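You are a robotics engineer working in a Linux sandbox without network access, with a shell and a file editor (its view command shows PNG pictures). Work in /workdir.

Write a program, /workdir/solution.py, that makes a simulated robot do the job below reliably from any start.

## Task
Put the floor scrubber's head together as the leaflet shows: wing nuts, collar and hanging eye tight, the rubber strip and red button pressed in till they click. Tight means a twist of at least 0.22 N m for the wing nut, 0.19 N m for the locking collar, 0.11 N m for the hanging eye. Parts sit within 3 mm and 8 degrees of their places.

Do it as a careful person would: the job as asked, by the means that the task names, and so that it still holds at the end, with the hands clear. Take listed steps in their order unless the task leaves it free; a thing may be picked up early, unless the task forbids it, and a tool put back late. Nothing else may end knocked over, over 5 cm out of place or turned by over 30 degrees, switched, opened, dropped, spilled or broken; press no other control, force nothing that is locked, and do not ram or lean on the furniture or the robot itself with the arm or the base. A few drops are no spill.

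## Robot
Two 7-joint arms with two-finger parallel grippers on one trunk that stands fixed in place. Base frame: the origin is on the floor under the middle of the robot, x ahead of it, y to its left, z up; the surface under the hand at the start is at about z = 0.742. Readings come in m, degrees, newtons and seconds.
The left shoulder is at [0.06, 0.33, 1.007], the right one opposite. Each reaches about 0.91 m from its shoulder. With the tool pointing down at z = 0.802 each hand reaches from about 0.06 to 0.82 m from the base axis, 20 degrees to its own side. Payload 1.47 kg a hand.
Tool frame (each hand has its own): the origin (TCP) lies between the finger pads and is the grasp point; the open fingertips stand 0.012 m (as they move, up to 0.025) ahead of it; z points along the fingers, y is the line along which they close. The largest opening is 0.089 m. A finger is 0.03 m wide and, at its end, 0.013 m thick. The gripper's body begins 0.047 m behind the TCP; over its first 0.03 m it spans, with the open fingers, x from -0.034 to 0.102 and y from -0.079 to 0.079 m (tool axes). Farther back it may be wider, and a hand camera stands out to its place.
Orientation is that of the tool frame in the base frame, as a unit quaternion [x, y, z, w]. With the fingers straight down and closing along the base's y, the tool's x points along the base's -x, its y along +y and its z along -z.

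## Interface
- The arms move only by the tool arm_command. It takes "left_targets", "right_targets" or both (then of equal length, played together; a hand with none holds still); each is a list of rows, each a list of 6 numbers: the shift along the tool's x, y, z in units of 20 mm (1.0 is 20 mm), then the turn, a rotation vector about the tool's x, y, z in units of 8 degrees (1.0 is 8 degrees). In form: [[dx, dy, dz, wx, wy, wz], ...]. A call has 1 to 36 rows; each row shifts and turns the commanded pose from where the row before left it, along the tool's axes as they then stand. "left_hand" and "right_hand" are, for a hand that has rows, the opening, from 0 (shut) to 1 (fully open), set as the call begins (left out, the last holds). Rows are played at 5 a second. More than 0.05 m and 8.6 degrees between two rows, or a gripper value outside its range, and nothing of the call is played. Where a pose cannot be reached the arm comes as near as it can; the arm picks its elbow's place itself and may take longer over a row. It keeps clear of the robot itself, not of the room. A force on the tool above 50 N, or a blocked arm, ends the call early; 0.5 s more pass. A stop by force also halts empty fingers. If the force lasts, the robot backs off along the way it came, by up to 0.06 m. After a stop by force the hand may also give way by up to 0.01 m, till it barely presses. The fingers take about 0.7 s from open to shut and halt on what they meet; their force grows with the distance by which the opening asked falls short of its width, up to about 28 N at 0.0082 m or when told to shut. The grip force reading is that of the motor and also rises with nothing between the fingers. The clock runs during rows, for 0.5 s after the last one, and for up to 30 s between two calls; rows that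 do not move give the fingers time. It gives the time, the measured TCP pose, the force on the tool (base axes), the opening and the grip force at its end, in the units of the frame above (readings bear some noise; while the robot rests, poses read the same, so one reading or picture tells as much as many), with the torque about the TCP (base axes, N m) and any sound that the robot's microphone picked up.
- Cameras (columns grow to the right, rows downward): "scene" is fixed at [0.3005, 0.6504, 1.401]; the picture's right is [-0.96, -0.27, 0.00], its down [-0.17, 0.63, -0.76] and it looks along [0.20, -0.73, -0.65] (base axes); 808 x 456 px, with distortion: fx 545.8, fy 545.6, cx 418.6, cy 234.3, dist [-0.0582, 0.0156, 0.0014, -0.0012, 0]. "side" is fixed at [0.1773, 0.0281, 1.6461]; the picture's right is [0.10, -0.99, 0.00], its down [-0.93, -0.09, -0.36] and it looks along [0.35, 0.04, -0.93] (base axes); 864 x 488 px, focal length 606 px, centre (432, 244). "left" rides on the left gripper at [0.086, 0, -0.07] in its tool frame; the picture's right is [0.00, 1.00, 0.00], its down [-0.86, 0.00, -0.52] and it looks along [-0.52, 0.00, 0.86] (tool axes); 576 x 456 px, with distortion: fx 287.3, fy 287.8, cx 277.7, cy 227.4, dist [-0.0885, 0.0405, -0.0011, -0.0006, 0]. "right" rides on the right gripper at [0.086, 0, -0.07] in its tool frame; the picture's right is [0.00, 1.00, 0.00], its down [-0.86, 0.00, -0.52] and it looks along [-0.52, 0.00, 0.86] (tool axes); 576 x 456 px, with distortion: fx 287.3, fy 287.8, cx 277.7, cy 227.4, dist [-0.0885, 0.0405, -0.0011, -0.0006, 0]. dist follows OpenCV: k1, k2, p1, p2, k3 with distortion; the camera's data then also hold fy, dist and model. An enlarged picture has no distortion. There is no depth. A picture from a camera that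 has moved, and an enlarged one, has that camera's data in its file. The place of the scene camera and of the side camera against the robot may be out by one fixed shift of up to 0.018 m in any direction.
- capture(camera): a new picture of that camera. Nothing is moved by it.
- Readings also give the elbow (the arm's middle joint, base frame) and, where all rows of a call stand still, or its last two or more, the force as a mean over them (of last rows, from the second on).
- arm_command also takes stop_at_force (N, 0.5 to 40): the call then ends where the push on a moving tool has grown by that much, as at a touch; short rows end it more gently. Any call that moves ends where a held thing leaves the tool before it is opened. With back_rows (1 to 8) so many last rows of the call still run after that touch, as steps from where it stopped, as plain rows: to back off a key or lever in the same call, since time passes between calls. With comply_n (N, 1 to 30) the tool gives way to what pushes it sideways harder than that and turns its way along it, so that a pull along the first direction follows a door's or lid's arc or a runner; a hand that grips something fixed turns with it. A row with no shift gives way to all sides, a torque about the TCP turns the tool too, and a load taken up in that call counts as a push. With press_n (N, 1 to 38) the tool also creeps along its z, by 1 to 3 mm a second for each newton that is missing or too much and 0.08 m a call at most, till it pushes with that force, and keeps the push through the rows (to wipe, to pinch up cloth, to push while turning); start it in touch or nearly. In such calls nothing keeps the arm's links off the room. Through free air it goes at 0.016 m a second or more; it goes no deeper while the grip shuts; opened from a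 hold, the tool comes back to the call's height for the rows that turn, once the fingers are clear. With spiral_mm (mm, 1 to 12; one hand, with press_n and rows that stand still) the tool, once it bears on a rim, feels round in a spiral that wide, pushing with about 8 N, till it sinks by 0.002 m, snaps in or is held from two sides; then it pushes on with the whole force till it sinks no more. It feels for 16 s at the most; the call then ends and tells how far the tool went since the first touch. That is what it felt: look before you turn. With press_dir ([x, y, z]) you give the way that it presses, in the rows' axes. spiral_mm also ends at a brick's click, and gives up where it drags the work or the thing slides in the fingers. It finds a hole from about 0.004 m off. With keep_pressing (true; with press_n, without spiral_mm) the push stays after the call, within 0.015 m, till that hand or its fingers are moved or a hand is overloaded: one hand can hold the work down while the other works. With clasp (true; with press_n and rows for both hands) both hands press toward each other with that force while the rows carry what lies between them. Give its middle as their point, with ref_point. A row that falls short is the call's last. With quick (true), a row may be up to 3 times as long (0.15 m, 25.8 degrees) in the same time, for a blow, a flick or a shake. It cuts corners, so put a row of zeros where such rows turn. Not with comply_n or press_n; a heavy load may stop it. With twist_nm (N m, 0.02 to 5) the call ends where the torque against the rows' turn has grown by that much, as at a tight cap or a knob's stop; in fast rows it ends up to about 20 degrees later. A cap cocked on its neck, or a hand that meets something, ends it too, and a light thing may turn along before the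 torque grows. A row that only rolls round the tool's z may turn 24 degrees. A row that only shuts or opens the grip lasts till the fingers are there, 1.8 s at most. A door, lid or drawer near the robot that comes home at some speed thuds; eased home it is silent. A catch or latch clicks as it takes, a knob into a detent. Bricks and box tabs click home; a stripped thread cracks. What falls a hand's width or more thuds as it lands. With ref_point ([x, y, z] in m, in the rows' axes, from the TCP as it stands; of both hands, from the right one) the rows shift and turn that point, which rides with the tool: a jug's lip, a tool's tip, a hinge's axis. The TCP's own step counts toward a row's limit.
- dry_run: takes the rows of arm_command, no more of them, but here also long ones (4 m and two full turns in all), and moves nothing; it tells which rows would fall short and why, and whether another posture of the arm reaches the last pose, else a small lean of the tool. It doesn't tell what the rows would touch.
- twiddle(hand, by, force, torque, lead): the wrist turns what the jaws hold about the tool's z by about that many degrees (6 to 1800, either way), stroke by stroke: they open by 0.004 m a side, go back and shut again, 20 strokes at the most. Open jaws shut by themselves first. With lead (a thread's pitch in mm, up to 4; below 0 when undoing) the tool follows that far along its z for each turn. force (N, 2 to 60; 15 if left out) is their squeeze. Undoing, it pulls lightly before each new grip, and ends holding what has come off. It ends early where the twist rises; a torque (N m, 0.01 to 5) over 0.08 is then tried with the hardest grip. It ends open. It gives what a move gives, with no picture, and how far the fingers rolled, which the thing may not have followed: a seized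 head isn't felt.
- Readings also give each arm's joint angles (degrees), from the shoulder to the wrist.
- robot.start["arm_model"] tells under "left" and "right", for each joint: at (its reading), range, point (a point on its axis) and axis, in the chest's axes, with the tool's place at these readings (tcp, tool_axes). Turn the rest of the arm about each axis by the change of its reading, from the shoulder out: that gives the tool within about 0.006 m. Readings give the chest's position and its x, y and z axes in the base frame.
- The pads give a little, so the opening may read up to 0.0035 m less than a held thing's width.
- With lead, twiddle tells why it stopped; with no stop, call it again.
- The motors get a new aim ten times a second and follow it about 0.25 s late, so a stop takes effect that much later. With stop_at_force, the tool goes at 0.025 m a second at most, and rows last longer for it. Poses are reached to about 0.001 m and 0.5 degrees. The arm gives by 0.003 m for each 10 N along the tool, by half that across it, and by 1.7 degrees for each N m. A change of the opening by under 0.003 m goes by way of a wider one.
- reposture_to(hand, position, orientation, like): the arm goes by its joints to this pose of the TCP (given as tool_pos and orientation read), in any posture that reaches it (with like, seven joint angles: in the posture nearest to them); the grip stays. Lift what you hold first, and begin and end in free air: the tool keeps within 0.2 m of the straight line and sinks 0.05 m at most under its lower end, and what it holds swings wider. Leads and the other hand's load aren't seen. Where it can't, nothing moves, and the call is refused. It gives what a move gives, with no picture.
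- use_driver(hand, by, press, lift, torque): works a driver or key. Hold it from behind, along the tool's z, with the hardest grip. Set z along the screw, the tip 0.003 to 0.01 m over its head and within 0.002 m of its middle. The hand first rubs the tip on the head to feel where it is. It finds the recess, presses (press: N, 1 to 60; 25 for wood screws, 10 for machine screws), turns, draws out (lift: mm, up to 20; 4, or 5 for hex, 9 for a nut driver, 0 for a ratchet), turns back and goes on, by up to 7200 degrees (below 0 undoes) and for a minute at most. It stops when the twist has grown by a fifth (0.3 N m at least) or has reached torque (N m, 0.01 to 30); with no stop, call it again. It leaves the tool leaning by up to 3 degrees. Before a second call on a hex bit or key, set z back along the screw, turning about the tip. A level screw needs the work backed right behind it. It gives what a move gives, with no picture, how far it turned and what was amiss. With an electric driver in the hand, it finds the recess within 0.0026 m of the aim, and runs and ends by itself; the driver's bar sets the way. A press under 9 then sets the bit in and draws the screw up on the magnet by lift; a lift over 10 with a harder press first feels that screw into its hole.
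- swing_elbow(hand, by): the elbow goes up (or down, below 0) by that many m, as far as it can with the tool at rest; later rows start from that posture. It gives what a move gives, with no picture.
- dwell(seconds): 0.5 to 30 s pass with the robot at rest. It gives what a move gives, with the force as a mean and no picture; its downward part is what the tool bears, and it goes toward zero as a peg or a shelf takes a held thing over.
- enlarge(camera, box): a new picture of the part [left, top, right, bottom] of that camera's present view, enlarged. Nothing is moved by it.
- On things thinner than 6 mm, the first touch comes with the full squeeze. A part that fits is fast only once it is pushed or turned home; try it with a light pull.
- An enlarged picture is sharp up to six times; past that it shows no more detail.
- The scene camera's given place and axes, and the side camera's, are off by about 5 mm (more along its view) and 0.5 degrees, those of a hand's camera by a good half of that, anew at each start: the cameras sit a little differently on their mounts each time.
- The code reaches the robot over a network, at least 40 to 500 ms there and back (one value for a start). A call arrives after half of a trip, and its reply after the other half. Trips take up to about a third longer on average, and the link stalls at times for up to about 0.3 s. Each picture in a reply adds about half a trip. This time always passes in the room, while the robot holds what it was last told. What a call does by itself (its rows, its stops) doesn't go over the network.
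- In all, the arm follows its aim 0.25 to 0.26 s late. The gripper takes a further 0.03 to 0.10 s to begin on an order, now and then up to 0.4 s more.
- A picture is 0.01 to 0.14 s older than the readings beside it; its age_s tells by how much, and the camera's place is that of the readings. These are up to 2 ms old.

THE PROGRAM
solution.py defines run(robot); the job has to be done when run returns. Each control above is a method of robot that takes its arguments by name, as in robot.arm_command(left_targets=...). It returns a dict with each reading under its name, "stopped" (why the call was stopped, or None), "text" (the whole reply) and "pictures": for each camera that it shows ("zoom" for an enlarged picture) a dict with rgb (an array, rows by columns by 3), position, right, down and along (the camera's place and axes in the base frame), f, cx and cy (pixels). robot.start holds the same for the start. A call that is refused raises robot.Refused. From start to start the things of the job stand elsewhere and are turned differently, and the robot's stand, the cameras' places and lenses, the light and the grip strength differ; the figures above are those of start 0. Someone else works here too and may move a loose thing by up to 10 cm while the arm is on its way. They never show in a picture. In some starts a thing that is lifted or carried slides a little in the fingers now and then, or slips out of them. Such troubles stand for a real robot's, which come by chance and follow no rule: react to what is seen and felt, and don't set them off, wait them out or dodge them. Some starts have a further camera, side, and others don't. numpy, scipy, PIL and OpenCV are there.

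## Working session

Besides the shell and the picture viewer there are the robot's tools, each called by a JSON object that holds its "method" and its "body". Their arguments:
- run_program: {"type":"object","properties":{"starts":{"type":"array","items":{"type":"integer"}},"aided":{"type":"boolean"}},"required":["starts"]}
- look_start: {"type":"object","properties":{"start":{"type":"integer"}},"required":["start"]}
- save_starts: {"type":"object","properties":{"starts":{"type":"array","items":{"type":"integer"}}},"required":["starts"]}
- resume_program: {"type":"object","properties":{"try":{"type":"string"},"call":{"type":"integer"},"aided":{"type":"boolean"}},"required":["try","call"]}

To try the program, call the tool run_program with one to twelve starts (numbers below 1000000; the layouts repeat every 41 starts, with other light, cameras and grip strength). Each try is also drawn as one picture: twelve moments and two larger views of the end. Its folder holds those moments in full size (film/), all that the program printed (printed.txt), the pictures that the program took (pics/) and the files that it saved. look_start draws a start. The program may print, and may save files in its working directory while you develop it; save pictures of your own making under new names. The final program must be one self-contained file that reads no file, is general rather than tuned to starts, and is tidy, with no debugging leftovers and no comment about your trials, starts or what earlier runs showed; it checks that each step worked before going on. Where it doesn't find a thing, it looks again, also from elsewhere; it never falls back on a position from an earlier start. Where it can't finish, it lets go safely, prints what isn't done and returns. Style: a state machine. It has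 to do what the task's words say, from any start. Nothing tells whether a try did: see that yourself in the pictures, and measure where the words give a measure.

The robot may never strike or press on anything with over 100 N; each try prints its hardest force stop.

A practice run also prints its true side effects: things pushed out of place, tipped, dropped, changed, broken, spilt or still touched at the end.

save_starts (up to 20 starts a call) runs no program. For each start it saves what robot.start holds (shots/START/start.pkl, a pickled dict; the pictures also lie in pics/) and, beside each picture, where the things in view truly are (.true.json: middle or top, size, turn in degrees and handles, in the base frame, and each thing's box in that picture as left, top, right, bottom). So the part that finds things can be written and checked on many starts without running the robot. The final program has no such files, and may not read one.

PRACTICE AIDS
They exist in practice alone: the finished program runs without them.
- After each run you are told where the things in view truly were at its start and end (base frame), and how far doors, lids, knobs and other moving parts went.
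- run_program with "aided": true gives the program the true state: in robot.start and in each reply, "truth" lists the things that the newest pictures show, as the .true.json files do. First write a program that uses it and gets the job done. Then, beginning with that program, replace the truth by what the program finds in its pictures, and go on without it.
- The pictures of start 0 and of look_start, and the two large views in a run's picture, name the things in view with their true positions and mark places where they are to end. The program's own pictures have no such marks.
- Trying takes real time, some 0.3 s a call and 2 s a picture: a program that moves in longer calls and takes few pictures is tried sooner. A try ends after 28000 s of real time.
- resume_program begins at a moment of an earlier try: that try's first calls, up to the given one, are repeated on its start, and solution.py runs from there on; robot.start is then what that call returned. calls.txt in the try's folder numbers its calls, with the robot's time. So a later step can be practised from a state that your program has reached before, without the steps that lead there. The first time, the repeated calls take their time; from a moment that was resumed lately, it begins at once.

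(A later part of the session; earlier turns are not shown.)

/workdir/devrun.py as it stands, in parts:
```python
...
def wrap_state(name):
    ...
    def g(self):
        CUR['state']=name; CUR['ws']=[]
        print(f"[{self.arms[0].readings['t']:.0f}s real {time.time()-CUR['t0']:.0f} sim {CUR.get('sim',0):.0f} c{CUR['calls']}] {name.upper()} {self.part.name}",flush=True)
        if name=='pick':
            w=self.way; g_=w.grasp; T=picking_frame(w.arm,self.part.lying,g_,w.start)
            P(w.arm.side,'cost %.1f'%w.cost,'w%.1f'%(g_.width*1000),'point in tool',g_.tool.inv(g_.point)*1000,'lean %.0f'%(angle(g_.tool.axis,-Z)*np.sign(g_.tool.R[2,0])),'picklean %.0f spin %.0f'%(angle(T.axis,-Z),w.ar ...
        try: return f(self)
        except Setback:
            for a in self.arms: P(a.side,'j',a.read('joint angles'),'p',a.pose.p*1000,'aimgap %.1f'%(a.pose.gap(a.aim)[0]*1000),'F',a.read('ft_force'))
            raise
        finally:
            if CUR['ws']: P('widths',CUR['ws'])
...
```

{"method": "run_program", "body": {"starts": [29,70,1,5,27,17,68,58], "aided": true}}

```text
start 29: the program ran to its end; ended at 507 s after 173 calls; force stops 0; side effects: none; picture: runs/032_start29/film.png
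truly, at the start (base frame, m): scrubber block middle [0.643, 0.049, 0.78], turned -94.0 degrees; socket plate middle [0.56, 0.119, 0.766], turned -87.0 degrees; collet middle [0.687, 0.239, 0.755], turned 124.0 degrees; wing nut middle [0.55, 0.24, 0.751], turned 160.0 degrees; wing nut middle [0.549, -0.238, 0.746], turned 34.0 degrees; locking collar middle [0.543, -0.006, 0.755], turned 33.0 degrees; rubber strip middle [0.71, 0.09, 0.76], turned -90.0 degrees; colour button middle [0.59, -0.152, 0.753], turned 167.0 degrees; hanging eye middle [0.64, -0.139, 0.763], turned 36.0 degrees; rail post middle [0.465, -0.288, 0.827], turned -90.0 degrees; short peg middle [0.375, -0.288, 0.782], turned -90.0 degrees; rail post middle [0.465, -0.348, 0.827], turned -90.0 degrees; short peg middle [0.31, -0.288, 0.782], turned -90.0 degrees; short peg middle [0.375, -0.345, 0.782], turned -90.0 degrees; short peg middle [0.31, -0.345, 0.782], turned -90.0 degrees; new washer middle [0.575, 0.33, 0.757], turned -90.0 degrees
truly, at the end (base frame, m): scrubber block middle [0.643, 0.049, 0.78], turned -94.0 degrees; socket plate middle [0.56, 0.119, 0.766], turned -87.0 degrees; collet middle [0.687, 0.239, 0.755], turned 124.0 degrees; wing nut middle [0.55, 0.24, 0.751], turned 160.0 degrees; wing nut middle [0.627, -0.223, 0.746], turned 136.0 degrees; locking collar middle [0.543, -0.006, 0.755], turned 33.0 degrees; rubber strip middle [0.71, 0.09, 0.76], turned -90.0 degrees; colour button middle [0.59, -0.152, 0.753], turned 167.0 degrees; hanging eye middle [0.64, -0.139, 0.763], turned 36.0 degrees; cross handle middle [0.612, 0.465, 0.888], turned -90.0 degrees; chrome shroud middle [0.612, 0.465, 0.855], turned -90.0 degrees; brass headgear middle [0.612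, 0.465, 0.863], turned -90.0 degrees; tap stand middle [0.61, 0.465, 0.793], turned -90.0 degrees; plate drainer leaflet middle [0.739, -0.55, 0.873], turned -90.0 degrees; cloth rail middle [0.53, -0.55, 0.759], turned -90.0 degrees; rail post middle [0.465, -0.348, 0.827], turned -90.0 degrees
TRIAL fallback roll 10.8
wing nut, pick: the fingers did not close on it as expected
TRIAL fallback roll 10.5
wing nut, pick: the fingers did not close on it as expected
TRIAL axial roll 12.1
wing nut, pick: the part turned between the fingers
Not done: wing nut

start 70: the program ran to its end; ended at 1006 s after 361 calls; force stops 0; side effects: none; picture: runs/032_start70/film.png
truly, at the start (base frame, m): scrubber block middle [0.643, 0.049, 0.78], turned -94.0 degrees; socket plate middle [0.56, 0.119, 0.766], turned -87.0 degrees; collet middle [0.687, 0.239, 0.755], turned 124.0 degrees; wing nut middle [0.55, 0.24, 0.751], turned 160.0 degrees; wing nut middle [0.549, -0.238, 0.746], turned 34.0 degrees; locking collar middle [0.543, -0.006, 0.755], turned 33.0 degrees; rubber strip middle [0.71, 0.09, 0.76], turned -90.0 degrees; colour button middle [0.59, -0.152, 0.753], turned 167.0 degrees; hanging eye middle [0.64, -0.139, 0.763], turned 36.0 degrees; rail post middle [0.465, -0.288, 0.827], turned -90.0 degrees; short peg middle [0.375, -0.288, 0.782], turned -90.0 degrees; rail post middle [0.465, -0.348, 0.827], turned -90.0 degrees; short peg middle [0.31, -0.288, 0.782], turned -90.0 degrees; short peg middle [0.375, -0.345, 0.782], turned -90.0 degrees; short peg middle [0.31, -0.345, 0.782], turned -90.0 degrees; new washer middle [0.575, 0.33, 0.757], turned -90.0 degrees
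truly, at the end (base frame, m): scrubber block middle [0.643, 0.049, 0.78], turned -94.0 degrees; socket plate middle [0.56, 0.119, 0.766], turned -87.0 degrees; collet middle [0.687, 0.239, 0.755], turned 124.0 degrees; wing nut middle [0.55, 0.24, 0.751], turned 160.0 degrees; wing nut middle [0.548, -0.075, 0.75], turned 90.0 degrees; locking collar middle [0.543, -0.006, 0.755], turned 33.0 degrees; rubber strip middle [0.71, 0.09, 0.76], turned -90.0 degrees; colour button middle [0.59, -0.152, 0.753], turned 167.0 degrees; hanging eye middle [0.64, -0.139, 0.763], turned 36.0 degrees; cross handle middle [0.612, 0.465, 0.888], turned -90.0 degrees; chrome shroud middle [0.612, 0.465, 0.855], turned -90.0 degrees; brass headgear middle [0.612, 0.465, 0.863], turned -90.0 degrees; tap stand middle [0.61, 0.465, 0.793], turned -90.0 degrees; plate drainer leaflet middle [0.739, -0.55, 0.873], turned -90.0 degrees; cloth rail middle [0.53, -0.55, 0.759], turned -90.0 degrees; rail post middle [0.465, -0.348, 0.827], turned -90.0 degrees
socket plate, calibrate: the views of the block do not agree
TRIAL fallback roll 8.5
wing nut, pick: the fingers did not close on it as expected
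TRIAL fallback roll -0.7
wing nut, pick: the fingers did not close on it as expected
TRIAL tip rolled roll -8.2
HELD
TRIAL fallback roll 11.7
HELD
TRIAL tip vertical roll -9.3
HELD
TRIAL tip leaning roll 10.4
HELD
TRIAL axial roll -10.5
HELD
TRIAL fallback roll 10.2
wing nut, pick: the fingers did not close on it as expected
TRIAL laydown roll 0.0
HELD
TRIAL tip leaning rolled roll -0.1
HELD
TRIAL tip vertical roll -9.9
HELD
TRIAL tip leaning roll -9.9
HELD
Not done: wing nut

start 1: the program ran to its end; ended at 972 s after 332 calls; force stops 0; side effects: none; picture: runs/032_start1/film.png
truly, at the start (base frame, m): scrubber block middle [0.641, 0.033, 0.78], turned -84.0 degrees; socket plate middle [0.562, 0.131, 0.766], turned -88.0 degrees; collet middle [0.706, 0.24, 0.755], turned 121.0 degrees; wing nut middle [0.699, 0.289, 0.754], turned -3.0 degrees; wing nut middle [0.708, -0.058, 0.754], turned -86.0 degrees; locking collar middle [0.554, -0.034, 0.755], turned -27.0 degrees; rubber strip middle [0.71, 0.09, 0.76], turned -90.0 degrees; colour button middle [0.513, 0.111, 0.753], turned 49.0 degrees; hanging eye middle [0.603, -0.194, 0.763], turned 11.0 degrees; rail post middle [0.465, -0.288, 0.827], turned -90.0 degrees; rail post middle [0.465, -0.348, 0.827], turned -90.0 degrees; short peg middle [0.375, -0.288, 0.782], turned -90.0 degrees; new washer middle [0.575, 0.33, 0.757], turned -90.0 degrees; short peg middle [0.31, -0.288, 0.782], turned -90.0 degrees; short peg middle [0.375, -0.345, 0.782], turned -90.0 degrees; cross handle middle [0.612, 0.465, 0.888], turned -90.0 degrees
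truly, at the end (base frame, m): scrubber block middle [0.641, 0.033, 0.78], turned -84.0 degrees; socket plate middle [0.562, 0.132, 0.766], turned -88.0 degrees; collet middle [0.706, 0.24, 0.755], turned 121.0 degrees; wing nut middle [0.547, 0.026, 0.75], turned -89.0 degrees; wing nut middle [0.708, -0.058, 0.754], turned -86.0 degrees; locking collar middle [0.548, -0.083, 0.755], turned -22.0 degrees; rubber strip middle [0.71, 0.09, 0.76], turned -90.0 degrees; colour button middle [0.513, 0.111, 0.753], turned 49.0 degrees; hanging eye middle [0.603, -0.194, 0.763], turned 11.0 degrees; cross handle middle [0.612, 0.465, 0.888], turned -90.0 degrees; chrome shroud middle [0.612, 0.465, 0.855], turned -90.0 degrees; brass headgear middle [0.612, 0.465, 0.863], turned -90.0 degrees; plate drainer leaflet middle [0.739, -0.55, 0.873], turned -90.0 degrees; tap stand middle [0.61, 0.465, 0.793], turned -90.0 degrees; cloth rail middle [0.53, -0.55, 0.759], turned -90.0 degrees; rail post middle [0.465, -0.348, 0.827], turned -90.0 degrees
TRIAL fallback roll -0.1
HELD
TRIAL axial roll 10.2
HELD
TRIAL fallback roll 10.7
wing nut, pick: the part slipped out of the fingers
TRIAL fallback roll -10.3
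HELD
TRIAL tip vertical roll -10.8
HELD
TRIAL tip leaning roll -10.1
HELD
TRIAL axial roll 9.6
HELD
TRIAL fallback roll 10.8
wing nut, pick: the part slipped out of the fingers
TRIAL fallback roll -11.2
HELD
TRIAL tip vertical roll -10.8
HELD
TRIAL tip leaning roll 0.2
HELD
TRIAL axial roll 10.0
HELD
Not done: wing nut

start 5: the program ran to its end; ended at 774 s after 199 calls; force stops 0; side effects: none; picture: runs/032_start5/film.png
truly, at the start (base frame, m): scrubber block middle [0.583, 0.001, 0.78], turned -88.0 degrees; socket plate middle [0.512, 0.13, 0.766], turned -90.0 degrees; collet middle [0.47, -0.163, 0.755], turned -72.0 degrees; wing nut middle [0.636, 0.318, 0.754], turned -128.0 degrees; wing nut middle [0.497, -0.234, 0.75], turned 87.0 degrees; locking collar middle [0.617, 0.183, 0.755], turned 98.0 degrees; rubber strip middle [0.66, 0.09, 0.76], turned -90.0 degrees; colour button middle [0.544, -0.185, 0.753], turned -90.0 degrees; hanging eye middle [0.61, -0.161, 0.763], turned 170.0 degrees; rail post middle [0.415, -0.288, 0.827], turned -90.0 degrees; rail post middle [0.415, -0.348, 0.827], turned -90.0 degrees; short peg middle [0.325, -0.288, 0.782], turned -90.0 degrees; short peg middle [0.325, -0.345, 0.782], turned -90.0 degrees; short peg middle [0.26, -0.288, 0.782], turned -90.0 degrees; short peg middle [0.26, -0.345, 0.782], turned -90.0 degrees; cloth rail middle [0.48, -0.55, 0.759], turned -90.0 degrees
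truly, at the end (base frame, m): scrubber block middle [0.583, 0.001, 0.78], turned -88.0 degrees; socket plate middle [0.512, 0.13, 0.766], turned -90.0 degrees; collet middle [0.47, -0.163, 0.755], turned -72.0 degrees; wing nut middle [0.654, 0.23, 0.746], turned -180.0 degrees; wing nut middle [0.497, -0.234, 0.75], turned 87.0 degrees; locking collar middle [0.617, 0.183, 0.755], turned 98.0 degrees; rubber strip middle [0.66, 0.09, 0.76], turned -90.0 degrees; colour button middle [0.544, -0.185, 0.753], turned -90.0 degrees; hanging eye middle [0.61, -0.161, 0.763], turned 170.0 degrees; cross handle middle [0.562, 0.465, 0.888], turned -90.0 degrees; chrome shroud middle [0.562, 0.465, 0.855], turned -90.0 degrees; brass headgear middle [0.562, 0.465, 0.863], turned -90.0 degrees; plate drainer leaflet middle [0.689, -0.55, 0.873], turned -90.0 degrees; tap stand middle [0.56, 0.465, 0.793], turned -90.0 degrees; cloth rail middle [0.48, -0.55, 0.759], turned -90.0 degrees; scrap dish middle [0.545, 0.62, 0.755], turned -90.0 degrees
Not done: wing nut

start 27: the program ran to its end; ended at 401 s after 164 calls; force stops 0; side effects: none; picture: runs/032_start27/film.png
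truly, at the start (base frame, m): scrubber block middle [0.593, -0.08, 0.78], turned -91.0 degrees; socket plate middle [0.556, 0.181, 0.766], turned 85.0 degrees; collet middle [0.5, -0.111, 0.755], turned 152.0 degrees; wing nut middle [0.65, 0.222, 0.754], turned 55.0 degrees; wing nut middle [0.611, -0.296, 0.75], turned 154.0 degrees; locking collar middle [0.47, -0.286, 0.755], turned -76.0 degrees; rubber strip middle [0.66, 0.04, 0.76], turned -90.0 degrees; colour button middle [0.528, 0.001, 0.753], turned -28.0 degrees; hanging eye middle [0.541, -0.254, 0.749], turned 176.0 degrees; rail post middle [0.415, -0.338, 0.827], turned -90.0 degrees; rail post middle [0.415, -0.398, 0.827], turned -90.0 degrees; short peg middle [0.325, -0.338, 0.782], turned -90.0 degrees; short peg middle [0.325, -0.395, 0.782], turned -90.0 degrees; short peg middle [0.26, -0.338, 0.782], turned -90.0 degrees; short peg middle [0.26, -0.395, 0.782], turned -90.0 degrees; cloth rail middle [0.48, -0.6, 0.759], turned -90.0 degrees
truly, at the end (base frame, m): scrubber block middle [0.593, -0.08, 0.78], turned -91.0 degrees; socket plate middle [0.556, 0.181, 0.766], turned 85.0 degrees; collet middle [0.5, -0.111, 0.755], turned 152.0 degrees; wing nut middle [0.65, 0.222, 0.754], turned 55.0 degrees; wing nut middle [0.611, -0.296, 0.75], turned 154.0 degrees; locking collar middle [0.47, -0.286, 0.755], turned -76.0 degrees; rubber strip middle [0.66, 0.04, 0.76], turned -90.0 degrees; colour button middle [0.528, 0.001, 0.753], turned -28.0 degrees; hanging eye middle [0.588, 0.038, 0.805], turned 0.0 degrees; cross handle middle [0.562, 0.415, 0.888], turned -90.0 degrees; chrome shroud middle [0.562, 0.415, 0.855], turned -90.0 degrees; plate drainer leaflet middle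 [0.689, -0.6, 0.873], turned -90.0 degrees; tap stand middle [0.56, 0.415, 0.793], turned -90.0 degrees; rail post middle [0.415, -0.398, 0.827], turned -90.0 degrees; scrap dish middle [0.545, 0.57, 0.755], turned -90.0 degrees; cloth rail middle [0.48, -0.6, 0.759], turned -90.0 degrees
The scrubber head is put together.

start 17: the program ran to its end; ended at 450 s after 168 calls; force stops 0; side effects: none; picture: runs/032_start17/film.png
truly, at the start (base frame, m): scrubber block middle [0.656, 0.102, 0.78], turned -91.0 degrees; socket plate middle [0.566, 0.224, 0.766], turned -82.0 degrees; collet middle [0.654, 0.282, 0.755], turned 101.0 degrees; wing nut middle [0.684, 0.4, 0.754], turned -74.0 degrees; wing nut middle [0.674, -0.101, 0.754], turned 31.0 degrees; locking collar middle [0.565, 0.052, 0.755], turned 27.0 degrees; rubber strip middle [0.71, 0.19, 0.76], turned -90.0 degrees; colour button middle [0.518, -0.084, 0.753], turned 121.0 degrees; hanging eye middle [0.511, -0.131, 0.759], turned -93.0 degrees; rail post middle [0.465, -0.188, 0.827], turned -90.0 degrees; short peg middle [0.375, -0.188, 0.782], turned -90.0 degrees; rail post middle [0.465, -0.248, 0.827], turned -90.0 degrees; short peg middle [0.31, -0.188, 0.782], turned -90.0 degrees; short peg middle [0.375, -0.245, 0.782], turned -90.0 degrees; short peg middle [0.31, -0.245, 0.782], turned -90.0 degrees; new washer middle [0.575, 0.43, 0.757], turned -90.0 degrees
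truly, at the end (base frame, m): scrubber block middle [0.657, 0.102, 0.78], turned -91.0 degrees; socket plate middle [0.566, 0.224, 0.766], turned -82.0 degrees; collet middle [0.654, 0.282, 0.755], turned 101.0 degrees; wing nut middle [0.684, 0.4, 0.754], turned -74.0 degrees; wing nut middle [0.674, -0.101, 0.754], turned 31.0 degrees; locking collar middle [0.565, 0.052, 0.755], turned 27.0 degrees; rubber strip middle [0.71, 0.19, 0.76], turned -90.0 degrees; colour button middle [0.518, -0.084, 0.753], turned 121.0 degrees; hanging eye middle [0.653, 0.22, 0.805], turned 4.0 degrees; cross handle middle [0.612, 0.565, 0.888], turned -90.0 degrees; chrome shroud middle [0.612, 0.565, 0.855], turned -90.0 degrees; brass headgear middle [0.612, 0.565, 0.863], turned -90.0 degrees; tap stand middle [0.61, 0.565, 0.793], turned -90.0 degrees; plate drainer leaflet middle [0.739, -0.45, 0.873], turned -90.0 degrees; cloth rail middle [0.53, -0.45, 0.759], turned -90.0 degrees; new washer middle [0.575, 0.43, 0.757], turned -90.0 degrees
hanging eye, pick: it has been moved
The scrubber head is put together.

start 68: the program ran to its end; ended at 406 s after 163 calls; force stops 0; side effects: none; picture: runs/032_start68/film.png
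truly, at the start (base frame, m): scrubber block middle [0.593, -0.08, 0.78], turned -91.0 degrees; socket plate middle [0.556, 0.181, 0.766], turned 85.0 degrees; collet middle [0.5, -0.111, 0.755], turned 152.0 degrees; wing nut middle [0.65, 0.222, 0.754], turned 55.0 degrees; wing nut middle [0.611, -0.296, 0.75], turned 154.0 degrees; locking collar middle [0.47, -0.286, 0.755], turned -76.0 degrees; rubber strip middle [0.66, 0.04, 0.76], turned -90.0 degrees; colour button middle [0.528, 0.001, 0.753], turned -28.0 degrees; hanging eye middle [0.541, -0.254, 0.749], turned 176.0 degrees; rail post middle [0.415, -0.338, 0.827], turned -90.0 degrees; rail post middle [0.415, -0.398, 0.827], turned -90.0 degrees; short peg middle [0.325, -0.338, 0.782], turned -90.0 degrees; short peg middle [0.325, -0.395, 0.782], turned -90.0 degrees; short peg middle [0.26, -0.338, 0.782], turned -90.0 degrees; short peg middle [0.26, -0.395, 0.782], turned -90.0 degrees; cloth rail middle [0.48, -0.6, 0.759], turned -90.0 degrees
truly, at the end (base frame, m): scrubber block middle [0.596, -0.08, 0.78], turned -91.0 degrees; socket plate middle [0.556, 0.181, 0.766], turned 85.0 degrees; collet middle [0.5, -0.111, 0.755], turned 152.0 degrees; wing nut middle [0.65, 0.222, 0.754], turned 55.0 degrees; wing nut middle [0.611, -0.296, 0.75], turned 154.0 degrees; locking collar middle [0.47, -0.286, 0.755], turned -76.0 degrees; rubber strip middle [0.66, 0.04, 0.76], turned -90.0 degrees; colour button middle [0.528, 0.001, 0.753], turned -28.0 degrees; hanging eye middle [0.591, 0.038, 0.805], turned -7.0 degrees; cross handle middle [0.562, 0.415, 0.888], turned -90.0 degrees; chrome shroud middle [0.562, 0.415, 0.855], turned -90.0 degrees; brass headgear middle [0.562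, 0.415, 0.863], turned -90.0 degrees; plate drainer leaflet middle [0.689, -0.6, 0.873], turned -90.0 degrees; tap stand middle [0.56, 0.415, 0.793], turned -90.0 degrees; rail post middle [0.415, -0.398, 0.827], turned -90.0 degrees; scrap dish middle [0.545, 0.57, 0.755], turned -90.0 degrees
The scrubber head is put together.

start 58: the program ran to its end; ended at 320 s after 148 calls; force stops 0; side effects: none; picture: runs/032_start58/film.png
truly, at the start (base frame, m): scrubber block middle [0.656, 0.102, 0.78], turned -91.0 degrees; socket plate middle [0.566, 0.224, 0.766], turned -81.0 degrees; collet middle [0.654, 0.282, 0.755], turned 101.0 degrees; wing nut middle [0.683, 0.4, 0.754], turned -74.0 degrees; wing nut middle [0.675, -0.101, 0.754], turned 31.0 degrees; locking collar middle [0.565, 0.052, 0.755], turned 27.0 degrees; rubber strip middle [0.71, 0.19, 0.76], turned -90.0 degrees; colour button middle [0.518, -0.084, 0.753], turned 121.0 degrees; hanging eye middle [0.511, -0.131, 0.759], turned -93.0 degrees; rail post middle [0.465, -0.188, 0.827], turned -90.0 degrees; rail post middle [0.465, -0.248, 0.827], turned -90.0 degrees; short peg middle [0.375, -0.188, 0.782], turned -90.0 degrees; short peg middle [0.375, -0.245, 0.782], turned -90.0 degrees; short peg middle [0.31, -0.188, 0.782], turned -90.0 degrees; short peg middle [0.31, -0.245, 0.782], turned -90.0 degrees; new washer middle [0.575, 0.43, 0.757], turned -90.0 degrees
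truly, at the end (base frame, m): scrubber block middle [0.657, 0.102, 0.78], turned -91.0 degrees; socket plate middle [0.566, 0.224, 0.766], turned -81.0 degrees; collet middle [0.654, 0.282, 0.755], turned 101.0 degrees; wing nut middle [0.683, 0.4, 0.754], turned -74.0 degrees; wing nut middle [0.675, -0.101, 0.754], turned 31.0 degrees; locking collar middle [0.565, 0.052, 0.755], turned 27.0 degrees; rubber strip middle [0.71, 0.19, 0.76], turned -90.0 degrees; colour button middle [0.518, -0.084, 0.753], turned 121.0 degrees; hanging eye middle [0.653, 0.22, 0.805], turned 2.0 degrees; cross handle middle [0.612, 0.565, 0.888], turned -90.0 degrees; chrome shroud middle [0.612, 0.565, 0.855], turned -90.0 degrees; brass headgear middle [0.612, 0.565, 0.863], turned -90.0 degrees; tap stand middle [0.61, 0.565, 0.793], turned -90.0 degrees; plate drainer leaflet middle [0.739, -0.45, 0.873], turned -90.0 degrees; cloth rail middle [0.53, -0.45, 0.759], turned -90.0 degrees; new washer middle [0.575, 0.43, 0.757], turned -90.0 degrees
The scrubber head is put together.
```

```bash
cd /workdir; for s in 29 70 1 5; do echo "=== $s"; awk '/SORT/{on=1} on && /TRIAL|HELD|grip w|hand #|cost|part #|^[a-z]|feel 2.5|feel 6|NUDGE|!!|  w [0-9]/' runs/032_start$s/dev.txt | cut -c1-150 | sed 's/  */ /g; s/point in tool//' | head -110; done
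```

```text
=== 29
 part #10 q0.68 [ 543.01 -229.65 747.16] yaw 34.7 tilt 97.7 err[-0.29 0.55 -0.15] tt97
[156s real 686 sim 90 c55] NUDGE wing nut
 feel 6 TOUCH off [ 1.76 -6.62 0.34] F [ 0.9 -0.7 0.9] 
 part #11 q0.68 [ 541.31 -223.74 747.84] yaw 37.6 tilt 99.4 err[ 0.42 -0.17 0.25] tt97
TRIAL fallback roll 10.8
 right cost 16.0 w19.5  [-0. 0. 22.49] lean -90 picklean 0 spin 28 (0, 0) side None
 feel 2.5 TOUCH off [-0.22 0.12 1.26] F [-0.6 -0.4 0.6] 
 grip w 14.8 ff 20.8
wing nut, pick: the fingers did not close on it as expected
 part #12 q0.68 [ 539.99 -230.89 747.18] yaw 69.2 tilt 97.9 err[ 0.1 -0.1 -0.16] tt97
[218s real 766 sim 119 c75] NUDGE wing nut
 feel 6 free off [ 0.25 -0.3 -0.66] F [0.3 0.2 0. ] 
 part #13 q0.68 [ 562.44 -231.11 747.2 ] yaw 87.7 tilt 98.0 err[ 0.09 -0.24 -0.15] tt97
[248s real 806 sim 134 c83] NUDGE wing nut
 feel 6 free off [-0.25 0.14 -0.66] F [-0.3 0.1 -0.1] 
 part #14 q0.66 [ 586.86 -232.1 746.7 ] yaw 87.9 tilt 97.7 err[-0.48 -0.21 -0.6 ] tt97
[276s real 847 sim 149 c91] NUDGE wing nut
 feel 6 free off [ 0.02 0.01 -0.56] F [-0.1 0.2 -0.5] 
 part #15 q0.69 [ 611.9 -232.64 747.08] yaw 88.6 tilt 98.2 err[-0.45 0.38 -0.31] tt97
[307s real 883 sim 166 c99] NUDGE wing nut
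 feel 6 TOUCH off [15.61 0.02 1.84] F [ 0.2 -0.1 0.5] 
 part #16 q0.68 [ 604. -235.02 747.55] yaw 96.8 tilt 98.2 err[-0.45 0.38 0.16] tt97
TRIAL fallback roll 10.5
 right cost 10.3 w19.5  [-0. 0. 22.49] lean 90 picklean 0 spin -92 (0, 0) side None
 feel 2.5 TOUCH off [0.16 0.2 1.22] F [-0.8 -0.1 0.2] 
 grip w 13.9 ff 20.9
wing nut, pick: the fingers did not close on it as expected
 part #17 q0.67 [ 610.42 -236.09 746.91] yaw 121.1 tilt 96.5 err[-0.39 0.08 -0.2 ] tt97
[360s real 936 sim 194 c119] NUDGE wing nut
 feel 6 free off [-0.46 -0.08 0.14] F [-1. 0.5 -0.5] 
 part #18 q0.68 [ 629.91 -233.44 747.22] yaw 97.4 tilt 98.4 err[-0.56 0.05 -0.2 ] tt97
[385s real 963 sim 208 c127] NUDGE wing nut
 feel 6 free off [-0.19 -0.65 -0.36] F [ 0.4 0.1 -0.6] 
 part #19 q0.68 [ 614.27 -243.29 747.97] yaw 114.1 tilt 101.9 err[-0.14 -0.14 0.96] tt101
[411s real 988 sim 222 c135] NUDGE wing nut
 feel 6 free off [0.84 0. 1.44] F [ 1.3 -1.1 3.3] 
 part #20 q0.71 [ 598.3 -228.66 747.21] yaw 113.5 tilt 95.4 err[ 0.12 -0.61 0.29] tt95
TRIAL axial roll 12.1
 right cost 10.0 w19.5  [ 0. 0. 22.49] lean 90 picklean 0 spin -76 (0, 0) side None
 feel 2.5 free off [0.66 0.02 0.39] F [-1.4 0.2 2.3] 
 grip w 20.0 ff 20.5
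wing nut, pick: the part turned between the fingers
 part #21 q0.68 [ 605.52 -231. 747.25] yaw 144.0 tilt 97.9 err[ 0.01 -0.05 -0.09] tt97
[468s real 1041 sim 252 c161] NUDGE wing nut
 feel 6 free off [ 0.44 -0.65 0.54] F [ 0. -0.2 0. ] 
 part #22 q0.70 [ 620.86 -230.31 747.25] yaw 136.5 tilt 98.0 err[ 0.33 -0.15 -0.11] tt97
=== 70
 part #18 q0.58 [ 543.32 -229.64 747.6 ] yaw 35.5 tilt 100.6 err[ 0. 0.64 -0.19] tt97
[318s real 843 sim 195 c103] NUDGE wing nut
 feel 6 TOUCH off [ 0.47 -6.8 0.44] F [ 0.6 -1.9 0.6] 
 part #19 q0.55 [ 541.74 -223.97 746.62] yaw 41.2 tilt 93.5 err[ 0.22 -0.23 0.03] tt97
TRIAL fallback roll 8.5
 right cost 14.7 w19.5  [ 0. 0. 22.49] lean -90 picklean 0 spin 30 (0, 0) side None
 feel 2.5 TOUCH off [ 0.13 -0.07 0.89] F [0.1 0.4 0.4] 
 grip w 11.1 ff 27.5
wing nut, pick: the fingers did not close on it as expected
 part #20 q0.45 [ 547.79 -227.45 751.72] yaw 42.3 tilt 112.7 err[ 0.81 -1.13 2.95] tt112
TRIAL fallback roll -0.7
 right cost 13.8 w33.8  [ 5. -0. 21.93] lean -113 picklean 0 spin 122 (0, 0) side None
 feel 2.5 TOUCH off [0.49 0.43 2.08] F [-0.6 -0.7 0.3] 
 !! right arm_command stopped in row 1 (right hand): the held thing left the tool; the commanded pose is now the measured one []
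 grip w 0.1 ff 16.6
wing nut, pick: the fingers did not close on it as expected
 part #21 q0.65 [ 542.69 -221.69 746.93] yaw 17.0 tilt 96.4 err[-0.63 0. -0.15] tt97
TRIAL tip rolled roll -8.2
 right cost 16.2 w33.8  [ 9. 0. 21.93] lean -96 picklean 0 spin 97 (0, 0) side None
 feel 2.5 TOUCH off [ 0.7 -0.17 1.55] F [-0.1 -1.3 0.9] 
 grip w 33.8 ff 27.9
 hand #22 q0.52 d[-0.45 -0.43 -0.31] r[-0.52 0.89 3.4 ] err[-0.61 -0.01 0.51] tt98
 w 33.8
 w 33.8
 w 33.8
 hand #23 q0.57 d[-0.03 -0.09 0.03] r[0.26 1.73 0.04] err[-0.32 0.2 0.71] tt98
HELD
 part #24 q0.57 [559.5 -73.08 750.16] yaw -88.7 tilt 96.1 err[-0.18 0.47 -0.88] tt97
TRIAL fallback roll 11.7
 left cost 5.9 w33.8  [ 0. -0. 21.93] lean -96 picklean 0 spin 41 (0, 0) side None
 feel 2.5 TOUCH off [ 1.53 -0.7 1.89] F [-0.2 0.2 0.7] 
 grip w 33.5 ff 28.0
 hand #25 q0.52 d[ 0.23 -0.02 -0.82] r[-12.29 -0.81 0.97] err[-0.6 -0.14 0.32] tt94
 w 33.5
 w 33.5
 w 33.5
 hand #26 q0.53 d[ 0.02 -0.02 -0.02] r[ 0. 0.01 -0.09] err[-0.18 0.49 -0.46] tt94
HELD
 part #27 q0.60 [559.17 -77.69 751.38] yaw -92.8 tilt 96.4 err[ 0.5 -0.05 0.29] tt97
TRIAL tip vertical roll -9.3
 left cost 8.3 w33.8  [ 0. 0. 21.93] lean -97 picklean 0 spin 37 (0, 0) side None
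 feel 2.5 TOUCH off [0.09 0.55 0.32] F [-0.6 0.3 0.6] 
 grip w 33.7 ff 28.1
 hand #28 q0.53 d[-0.3 -0.03 0.03] r[12.14 -0.6 -0.67] err[ 0.25 -0.52 0.13] tt95
 w 33.7
 w 33.7
 w 33.7
 hand #29 q0.55 d[-0.02 -0.09 -0.04] r[ 0.95 -0.23 0.29] err[-0.07 -0.09 -0.55] tt95
HELD
 part #30 q0.68 [555.29 -70.32 750.73] yaw -85.9 tilt 96.3 err[-0.36 -0.21 -0.35] tt97
TRIAL tip leaning roll 10.4
 left cost 18.8 w33.8  [-12.5 0. 21.93] lean -42 picklean 54 spin 45 (180, 0) side None
 feel 2.5 TOUCH off [-1.13 -1.31 1.18] F [ 0.4 -0.3 -0.3] 
 grip w 33.7 ff 28.6
 hand #31 q0.56 d[ 0.13 -0.27 0.15] r[-1.02 0.86 -0.65] err[ 0.44 -0.56 0.34] tt97
 w 33.7
 w 33.7
 w 33.7
 hand #32 q0.58 d[-0.01 -0.03 0.01] r[-0.51 -0.73 -1. ] err[-0.32 0.41 -0.5 ] tt97
HELD
 part #33 q0.68 [559.19 -74.38 751.07] yaw 89.5 tilt 96.0 err[ 0.49 -0.49 0.04] tt97
TRIAL axial roll -10.5
 left cost 5.3 w19.5  [ 0. 0. 22.49] lean 90 picklean 0 spin -50 (0, 0) side None
 feel 2.5 free off [ 0.81 0.58 -0.51] F [-0.8 -0.2 -0.7] 
 grip w 20.3 ff 27.9
 hand #34 q0.56 d[-0.07 0.08 -0.12] r[ 7.86 -1.26 -1.05] err[ 0.23 -0.09 0.54] tt97
 w 20.3
 w 20.3
 w 20.3
 hand #35 q0.57 d[-0.04 -0. -0.02] r[-0.2 0.48 0.33] err[ 0.49 -0.36 0.76] tt97
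HELD
 part #36 q0.65 [557.43 -72.53 750.77] yaw -88.3 tilt 96.1 err[-0.25 -0.02 -0.27] tt97
TRIAL fallback roll 10.2
 left cost 4.6 w33.8  [ 0. 0. 21.93] lean -96 picklean 0 spin 42 (0, 0) side None
 feel 2.5 TOUCH off [-1.07 -1.52 1.08] F [ 0.3 -0.3 0.3] 
 grip w 13.9 ff 27.3
wing nut, pick: the fingers did not close on it as expected
 part #37 q0.59 [567.04 -73.99 743.99] yaw 168.2 tilt 0.0 err[ 0.04 0.01 -0.26] tt0
TRIAL laydown roll 0.0
 right cost 25.4 w33.4  [-9. 0. 21.96] lean -42 picklean 42 spin -127 (180, 0) side None
 feel 2.5 TOUCH off [-0.52 0.44 0.25] F [-0.1 -0.7 1. ] 
 grip w 33.6 ff 27.9
 hand #38 q0.65 d[-0.17 -0.31 -0.13] r[-0.82 1.38 -1.19] err[ 0.83 -0.11 -0.03] tt0
 w 33.6
 w 33.6
 w 33.6
 hand #39 q0.64 d[-0.01 -0.22 0.07] r[-0.35 0.78 2.84] err[0.54 0.32 0.11] tt0
HELD
 part #40 q0.55 [555.3 -75.25 752.43] yaw -86.7 tilt 108.9 err[0.09 0.23 0.27] tt112
TRIAL tip leaning rolled roll -0.1
 left cost 20.5 w33.8  [-12.5 -0. 21.93] lean -57 picklean 52 spin 44 (180, 0) side None
 feel 2.5 TOUCH off [ 0.76 -0.09 0.9 ] F [-0.5 0.5 0.3] 
 grip w 33.8 ff 28.1
 hand #41 q0.53 d[ 0.13 -0.05 0.15] r[-2.12 -0.44 0.19] err[-0.05 0.04 0.32] tt111
 w 33.8
 w 33.8
 w 33.8
 hand #42 q0.54 d[ 0.01 -0.02 0.03] r[ 0.2 -0.06 0.67] err[-0.42 0.4 -0.23] tt111
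HELD
 part #43 q0.65 [559.88 -76.8 750.86] yaw -90.3 tilt 95.6 err[ 0.18 0.41 -0.09] tt97
TRIAL tip vertical roll -9.9
 left cost 7.5 w33.8  [ 0. -0. 21.93] lean -96 picklean 0 spin 40 (0, 0) side None
 feel 2.5 TOUCH off [-0.23 -0.42 0.75] F [1.2 0.6 1. ] 
 grip w 34.1 ff 27.9
 hand #44 q0.49 d[ 0.1 -0.04 0.12] r[ 8.49 1.3 -0.75] err[0.65 0.13 0.7 ] tt97
 w 34.1
 w 34.1
 w 34.1
 hand #45 q0.56 d[ 0.04 -0.07 0.03] r[0.65 0.17 0.16] err[-0.14 0.25 0.4 ] tt97
HELD
=== 1
 part #10 q0.72 [698.94 289.26 743.83] yaw -3.3 tilt 0.0 err[-0.06 0.26 -0.42] tt0
[165s real 782 sim 95 c53] NUDGE wing nut
 feel 6 free off [ 0.08 0.25 -0.51] F [ 0.2 0.1 -0.2] 
 part #11 q0.72 [688.31 269.25 744.36] yaw -14.3 tilt 0.0 err[0.31 0.25 0.11] tt0
[216s real 911 sim 119 c61] NUDGE wing nut
 feel 6 free off [-0.95 0.86 0.16] F [ 0.9 0. -0.2] 
 part #12 q0.74 [673.5 254.58 743.99] yaw 145.3 tilt 0.0 err[ 0.5 0.58 -0.26] tt0
[269s real 1006 sim 148 c70] NUDGE wing nut
 part #13 q0.74 [673.46 254.67 744.21] yaw 145.2 tilt 0.0 err[ 0.46 0.67 -0.04] tt0
[316s real 1081 sim 166 c77] NUDGE wing nut
 feel 6 free off [0.16 1.38 0.74] F [0.6 4.3 0.2] 
 part #14 q0.69 [663.23 239.89 747.16] yaw -2.1 tilt 94.3 err[-0.12 0.18 0.42] tt94
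TRIAL fallback roll -0.1
 left cost 12.3 w19.5  [ 0. 0. 22.49] lean 90 picklean 0 spin 7 (0, 0) side None
 feel 2.5 TOUCH off [-0.17 0.81 0.53] F [ 0.1 -1.5 0.5] 
 grip w 19.8 ff 27.9
 hand #15 q0.59 d[-0.02 0.01 0.05] r[ 4.17 -0.82 0.38] err[0.42 0.22 0.22] tt94
 w 19.8
 w 19.8
 w 19.8
 hand #16 q0.55 d[-0. -0.02 0.05] r[0.11 0.72 0. ] err[0.61 0.25 0.27] tt94
HELD
 part #17 q0.71 [556.68 25.74 750.35] yaw -89.6 tilt 95.9 err[-0.01 0.49 -0.65] tt97
TRIAL axial roll 10.2
 left cost 5.7 w19.5  [ 0. 0. 22.49] lean -90 picklean 0 spin -57 (0, 0) side None
 feel 2.5 free off [ 0.2 -0.2 -0.75] F [0.5 0.1 0.1] 
 grip w 20.5 ff 27.7
 hand #18 q0.65 d[-0.25 0.31 -0.06] r[ 7.97 -0.67 -1.12] err[ 0.51 -0.06 0.51] tt98
 w 20.5
 w 20.5
 w 20.5
 hand #19 q0.63 d[0.03 0.01 0.03] r[-0.16 0.05 0.04] err[-0.17 0.44 -0.21] tt98
HELD
 part #20 q0.71 [557.01 25.89 750.74] yaw -89.4 tilt 96.2 err[ 0.32 -0.42 -0.33] tt97
TRIAL fallback roll 10.7
 left cost 5.6 w19.5  [-0. 0. 22.49] lean -90 picklean 0 spin -56 (0, 0) side None
 feel 2.5 free off [-1.02 0.42 0.38] F [ 0.4 1.3 -0.2] 
 grip w 20.3 ff 27.5
 !! left arm_command stopped in row 4 (left hand): the held thing left the tool; the commanded pose is now the measured one []
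wing nut, pick: the part slipped out of the fingers
 part #21 q0.69 [544.38 21.7 750.96] yaw -32.8 tilt 97.9 err[-0.05 -0.28 -0.37] tt97
TRIAL fallback roll -10.3
 left cost 6.1 w19.5  [-0. 0. 22.49] lean 90 picklean 0 spin -1 (0, 0) side None
 feel 2.5 free off [ 0.27 -0.54 0.64] F [ 0.1 -0.2 0.3] 
 grip w 20.4 ff 28.1
 hand #22 q0.67 d[0.01 0.12 0.02] r[7.73 0.11 1.4 ] err[-0.19 0.32 -0.22] tt96
 w 20.4
 w 20.4
 w 20.4
 hand #23 q0.65 d[-0.02 0.14 0.01] r[-1.13 -0.58 -0.59] err[ 0.32 0.26 -0.43] tt96
HELD
 part #24 q0.70 [558.38 22.74 750.49] yaw -91.6 tilt 96.5 err[-0.3 0.21 -0.61] tt97
TRIAL tip vertical roll -10.8
 left cost 16.3 w33.8  [12.5 0. 21.93] lean -97 picklean 0 spin 31 (0, 0) side None
 feel 2.5 TOUCH off [-0.38 -0.27 1.29] F [ 0.6 -0.1 0.2] 
 grip w 34.2 ff 28.1
 hand #25 q0.52 d[0.08 0.1 0.11] r[ 7.23 0.83 -1.64] err[-0.19 0.39 0.27] tt97
 w 34.2
 w 34.2
 w 34.2
 hand #26 q0.53 d[-0.01 -0.03 0. ] r[ 0.4 -0.11 0.09] err[-0.2 -0.45 -0.34] tt97
HELD
 part #27 q0.70 [555.4 24.86 750.15] yaw -89.3 tilt 96.4 err[-0.29 -0.07 -0.93] tt97
TRIAL tip leaning roll -10.1
 left cost 22.6 w33.8  [-12.5 0. 21.93] lean -42 picklean 54 spin 34 (180, 0) side None
 feel 2.5 TOUCH off [0.5 0.34 1.51] F [-1. -0.5 0.4] 
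 grip w 34.0 ff 27.6
 hand #28 q0.54 d[ 0.38 -0.13 0.34] r[-0.11 0.36 0.91] err[ 0.57 0.22 -0.02] tt96
 w 34.0
 w 34.0
 w 34.0
 hand #29 q0.55 d[0.15 0.03 0.14] r[1.23 1.53 2.06] err[ 0.37 -0.14 -0.35] tt96
HELD
 part #30 q0.68 [554.83 24.17 750.52] yaw 91.3 tilt 96.3 err[ 0.14 0.14 -0.56] tt97
TRIAL axial roll 9.6
 left cost 5.5 w19.5  [ 0. 0. 22.49] lean -90 picklean 0 spin -58 (0, 0) side None
 feel 2.5 free off [-0.2 0.27 -0.45] F [-0.1 0.1 0.5] 
 grip w 20.4 ff 27.8
 hand #31 q0.64 d[-0.11 0.18 0.01] r[ 8.06 -0.76 1.03] err[0.4 0.25 0.48] tt96
 w 20.4
 w 20.4
 w 20.4
 hand #32 q0.62 d[-0.04 0.17 0.01] r[-1.29 -0.77 -0.66] err[ 0.38 0.33 -0.63] tt96
HELD
 part #33 q0.70 [557.79 23.13 750.56] yaw 88.2 tilt 96.2 err[ 0.11 -0.36 -0.49] tt97
TRIAL fallback roll 10.8
 left cost 5.7 w19.5  [-0. 0. 22.49] lean -90 picklean 0 spin -61 (0, 0) side None
 feel 2.5 free off [ 0.05 -0.14 0.13] F [-0.6 0.3 -0.8] 
 grip w 20.4 ff 27.8
 !! left arm_command stopped in row 7 (left hand): the held thing left the tool; the commanded pose is now the measured one []
wing nut, pick: the part slipped out of the fingers
 part #34 q0.67 [554.01 26.71 750.71] yaw -108.0 tilt 95.9 err[-0.15 -0.1 -0.29] tt97
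TRIAL fallback roll -11.2
 left cost 5.6 w19.5  [-0. 0. 22.49] lean 90 picklean 0 spin -77 (0, 0) side None
 feel 2.5 free off [ 0.33 -0.51 -0.45] F [-0.2 0. 0.1] 
 grip w 20.5 ff 27.3
 hand #35 q0.68 d[0.12 0.07 0.19] r[6.03 0.95 1.35] err[-0.08 -0.3 0.56] tt95
 w 20.5
 w 20.5
 w 20.5
 hand #36 q0.69 d[0.02 0.02 0.02] r[-0.34 -0.12 -0.03] err[-0.2 -0.21 0.04] tt95
HELD
 part #37 q0.69 [556.64 23.94 751.04] yaw -90.9 tilt 95.8 err[-0.06 0.29 0.06] tt97
TRIAL tip vertical roll -10.8
 left cost 14.1 w33.8  [12.5 0. 21.93] lean -96 picklean 0 spin 32 (0, 0) side None
 feel 2.5 TOUCH off [-0.08 -1.05 0.72] F [ 0.3 0.8 -0.2] 
 grip w 33.7 ff 27.9
 hand #38 q0.53 d[0.29 0.08 0.22] r[ 8.46 0.41 -2.02] err[ 0.51 -1.51 -0.21] tt97
 w 33.7
 w 33.7
=== 5
 part #10 q0.72 [635.88 317.64 743.93] yaw 52.1 tilt 0.0 err[-0.12 -0.36 -0.32] tt0
[138s real 718 sim 83 c51] NUDGE wing nut
 feel 6 free off [-0.55 -0.18 -0.86] F [-0.3 0.3 0.7] 
 part #11 q0.74 [640.81 296.8 743.54] yaw 28.5 tilt 0.0 err[-0.19 -0.2 -0.71] tt0
[188s real 860 sim 103 c61] NUDGE wing nut
 part #12 q0.74 [640.98 296.53 744.59] yaw 28.6 tilt 0.0 err[-0.02 -0.47 0.34] tt0
[235s real 957 sim 126 c68] NUDGE wing nut
 feel 6 free off [ 0.2 -0. -0.16] F [ 0. 0.5 -0.5] 
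 part #13 q0.73 [645.08 271.76 743.95] yaw 25.0 tilt 0.0 err[ 0.08 -0.24 -0.3 ] tt0
[286s real 1027 sim 148 c78] NUDGE wing nut
 feel 6 free off [ 0.1 0.58 -1.16] F [-0.7 -0.4 0.3] 
 part #14 q0.74 [649.72 249.65 744.04] yaw 24.8 tilt 0.0 err[-0.28 -0.35 -0.21] tt0
[336s real 1100 sim 170 c87] NUDGE wing nut
 feel 6 TOUCH off [0.32 5.95 2.43] F [-0.4 0.3 0.4] 
 part #15 q0.65 [652.86 239.77 747.61] yaw -0.1 tilt 97.4 err[-0.16 0.1 0.35] tt94
[383s real 1130 sim 189 c96] NUDGE wing nut
 feel 6 TOUCH off [-3.46 23.23 1.32] F [0.5 0.9 0.8] 
 part #16 q0.68 [652.94 239.92 747.5 ] yaw 0.4 tilt 97.4 err[0. 0.25 0.24] tt94
[410s real 1163 sim 202 c104] NUDGE wing nut
 feel 6 TOUCH off [-3.62 23.78 -0.18] F [-0.3 1.7 1.3] 
 part #17 q0.66 [652.8 239.98 747.38] yaw 1.3 tilt 97.4 err[0.02 0.32 0.12] tt94
[447s real 1190 sim 219 c112] NUDGE wing nut
 feel 6 TOUCH off [-2.94 24.12 -0.58] F [-0.2 0.5 -0.1] 
 part #18 q0.62 [653.76 239.83 747.52] yaw 0.2 tilt 97.4 err[-0.21 0.16 0.26] tt94
[475s real 1215 sim 234 c121] NUDGE wing nut
 feel 6 TOUCH off [-3.21 24.17 -0.88] F [-0.1 1.6 0.5] 
 part #19 q0.65 [653.02 240.03 747.62] yaw 2.9 tilt 97.4 err[0.5 0.38 0.37] tt94
[504s real 1244 sim 249 c130] NUDGE wing nut
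 feel 6 TOUCH off [-2.92 23.46 0.02] F [-0.1 1. 0.9] 
 part #20 q0.69 [653.8 240.22 747.63] yaw 1.8 tilt 97.4 err[0.11 0.56 0.37] tt94
[536s real 1269 sim 263 c139] NUDGE wing nut
 feel 6 TOUCH off [-3.52 23.58 -0.08] F [-1. 1.1 -0.2] 
 part #21 q0.68 [653.85 239.98 747.85] yaw 2.1 tilt 97.4 err[0.2 0.31 0.59] tt94
[565s real 1304 sim 277 c147] NUDGE wing nut
 feel 6 TOUCH off [-3.32 23.42 0.72] F [-0.4 1.1 -0.1] 
 part #22 q0.68 [653.85 239.86 747.76] yaw 2.1 tilt 97.4 err[0.2 0.2 0.5] tt94
[604s real 1332 sim 294 c156] NUDGE wing nut
 feel 6 TOUCH off [-3.72 23.34 1.02] F [-0.9 1.4 0.8] 
 part #23 q0.67 [653.78 240.15 747.57] yaw 3.0 tilt 97.4 err[0.28 0.49 0.32] tt94
[633s real 1357 sim 307 c164] NUDGE wing nut
 feel 6 TOUCH off [-4. 23.54 0.72] F [0.2 0.5 1.4] 
 part #24 q0.68 [653.85 240.08 747.67] yaw 2.9 tilt 97.4 err[0.33 0.43 0.42] tt94
[662s real 1385 sim 321 c172] NUDGE wing nut
 feel 6 TOUCH off [-3.54 23.6 -0.68] F [-0.4 0.8 0.9] 
 part #25 q0.67 [654.09 240.17 747.82] yaw 3.3 tilt 97.4 err[0.64 0.52 0.57] tt94
[694s real 1412 sim 335 c180] NUDGE wing nut
 feel 6 TOUCH off [ 4.08 22.02 -0.31] F [ 0.7 2.1 -0.1] 
 part #26 q0.71 [653.88 240.13 746.87] yaw -0.2 tilt 93.9 err[-0.16 0.4 0.21] tt94
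[723s real 1446 sim 347 c188] NUDGE wing nut
 feel 6 TOUCH off [-2.91 21.66 0.02] F [ 0.3 1. -0.5] 
 part #27 q0.67 [654.16 239.99 747.81] yaw 0.2 tilt 97.4 err[0.19 0.32 0.55] tt94
```

```bash
cd /workdir && python q.py 032 27 17 68 58 | cut -c1-200; grep -A12 -m1 CALIBRATE runs/032_start70/dev.txt | cut -c1-160
```

```text
== 032_start17
[647s c54] PICK hanging eye
    left j [38.5 51.2 9. 65. -2.8 70.8 35.4] p [ 516.7 -132. 818.6] aimgap 0.4 F [-0.6 -0.2 -0.4]
    right j [-18.7 11.1 -2.5 91.4 0.9 77.6 -0.5] p [ 560.2 -520.2 1039.9] aimgap 0.2 F [-0.5 -0.6 -1.2]
    >>> hanging eye, pick: it has been moved
[651s c56] RECOVER hanging eye
[930s c82] LOOK hanging eye
    part #12 q0.74 [ 511.38 -131.17 739.19] yaw 86.2 tilt 0.0 err[ 0.38 -0.17 -1.74] tt0
[988s c106] CHECK hanging eye
    seated #18 q0.61 [ 0.08 0.44 -5.78] yaw 90.5 tilt 0.3 err[ 0.1 0.52 -1.71] tt0
[1005s c114] SCREW hanging eye
    twists 2: [-0.107, 0.177]
[437s real 1161 sim 324 c166] FINISH hanging eye
    >>> The scrubber head is put together.
== 032_start27
[665s c61] SET_DOWN hanging eye
[711s c72] PICK hanging eye
    left cost 22.4 w25.5 point in tool [-12.5 0. 22.37] lean -42 picklean 58 spin 33 (180, 0) side 0
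[789s c105] SCREW hanging eye
    twists 3: [-0.087, 0.143, 0.17]
[384s real 942 sim 284 c159] FINISH hanging eye
    >>> The scrubber head is put together.
== 032_start58
[694s c87] SCREW hanging eye
    twists 4: [-0.123, 0.147, 0.15, 0.173]
[309s real 852 sim 248 c146] FINISH hanging eye
    >>> The scrubber head is put together.
== 032_start68
[627s c54] PICK hanging eye
    hand #11 q0.47 d[-1.16 0.22 1.69] r[-0.38 -2.43 -0.63] err[-0.29 1.75 -0.91] tt96
[646s c61] SET_DOWN hanging eye
[688s c73] PICK hanging eye
    left cost 22.8 w25.5 point in tool [-12.5 0. 22.37] lean -42 picklean 58 spin 32 (180, 0) side 0
[768s c102] SCREW hanging eye
    twists 3: [-0.107, 0.123, 0.167]
[388s real 936 sim 295 c158] FINISH hanging eye
    >>> The scrubber head is put together.
[48s real 115 sim 44 c29] CALIBRATE socket plate
      GAUGE #0 q0.40 moved [ 5.16 -0.94] 0.34
      GAUGE #1 q0.35 moved [ 2.02 -1.88] 0.50
      GAUGE #2 q0.39 moved [ 6.71 -2.08] 0.44
      mount d[-0.26 -1.45  6.21] r[-0.14 -0.03 -0.23] [0.63, 0.57, 0.65, 0.63, 0.69, 0.59] 3
      reposture_to right [ -0.9  12.1 -22.7] [-16.6  11.1  -4.8]
      GAUGE #4 q0.27 moved [-1.59  4.99] 0.03
      GAUGE #5 q0.26 moved [-6.98  2.37] 0.03
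      GAUGE #6 q0.20 moved [ 1.98 -3.43] -0.22
      mount d[ 2.89 -1.37  4.31] r[-0.11  0.35  0.12] [0.68, 0.58, 0.61, 0.56, 0.57, 0.61] 7
      left j [30.3 36.5 -8.3 77.8  5.5 66.1 88. ] p [638.8  67.3 895.9] aimgap 0.1 F [-0.3  0.3  0.7]
      right j [-16.5  11.1  -4.8  91.4   0.9  77.6  -0.5] p [ 559.7 -519.9 1040.1] aimgap 0.5 F [ 0.2 -0.5  0. ]
socket plate, calibrate: the views of the block do not agree
```

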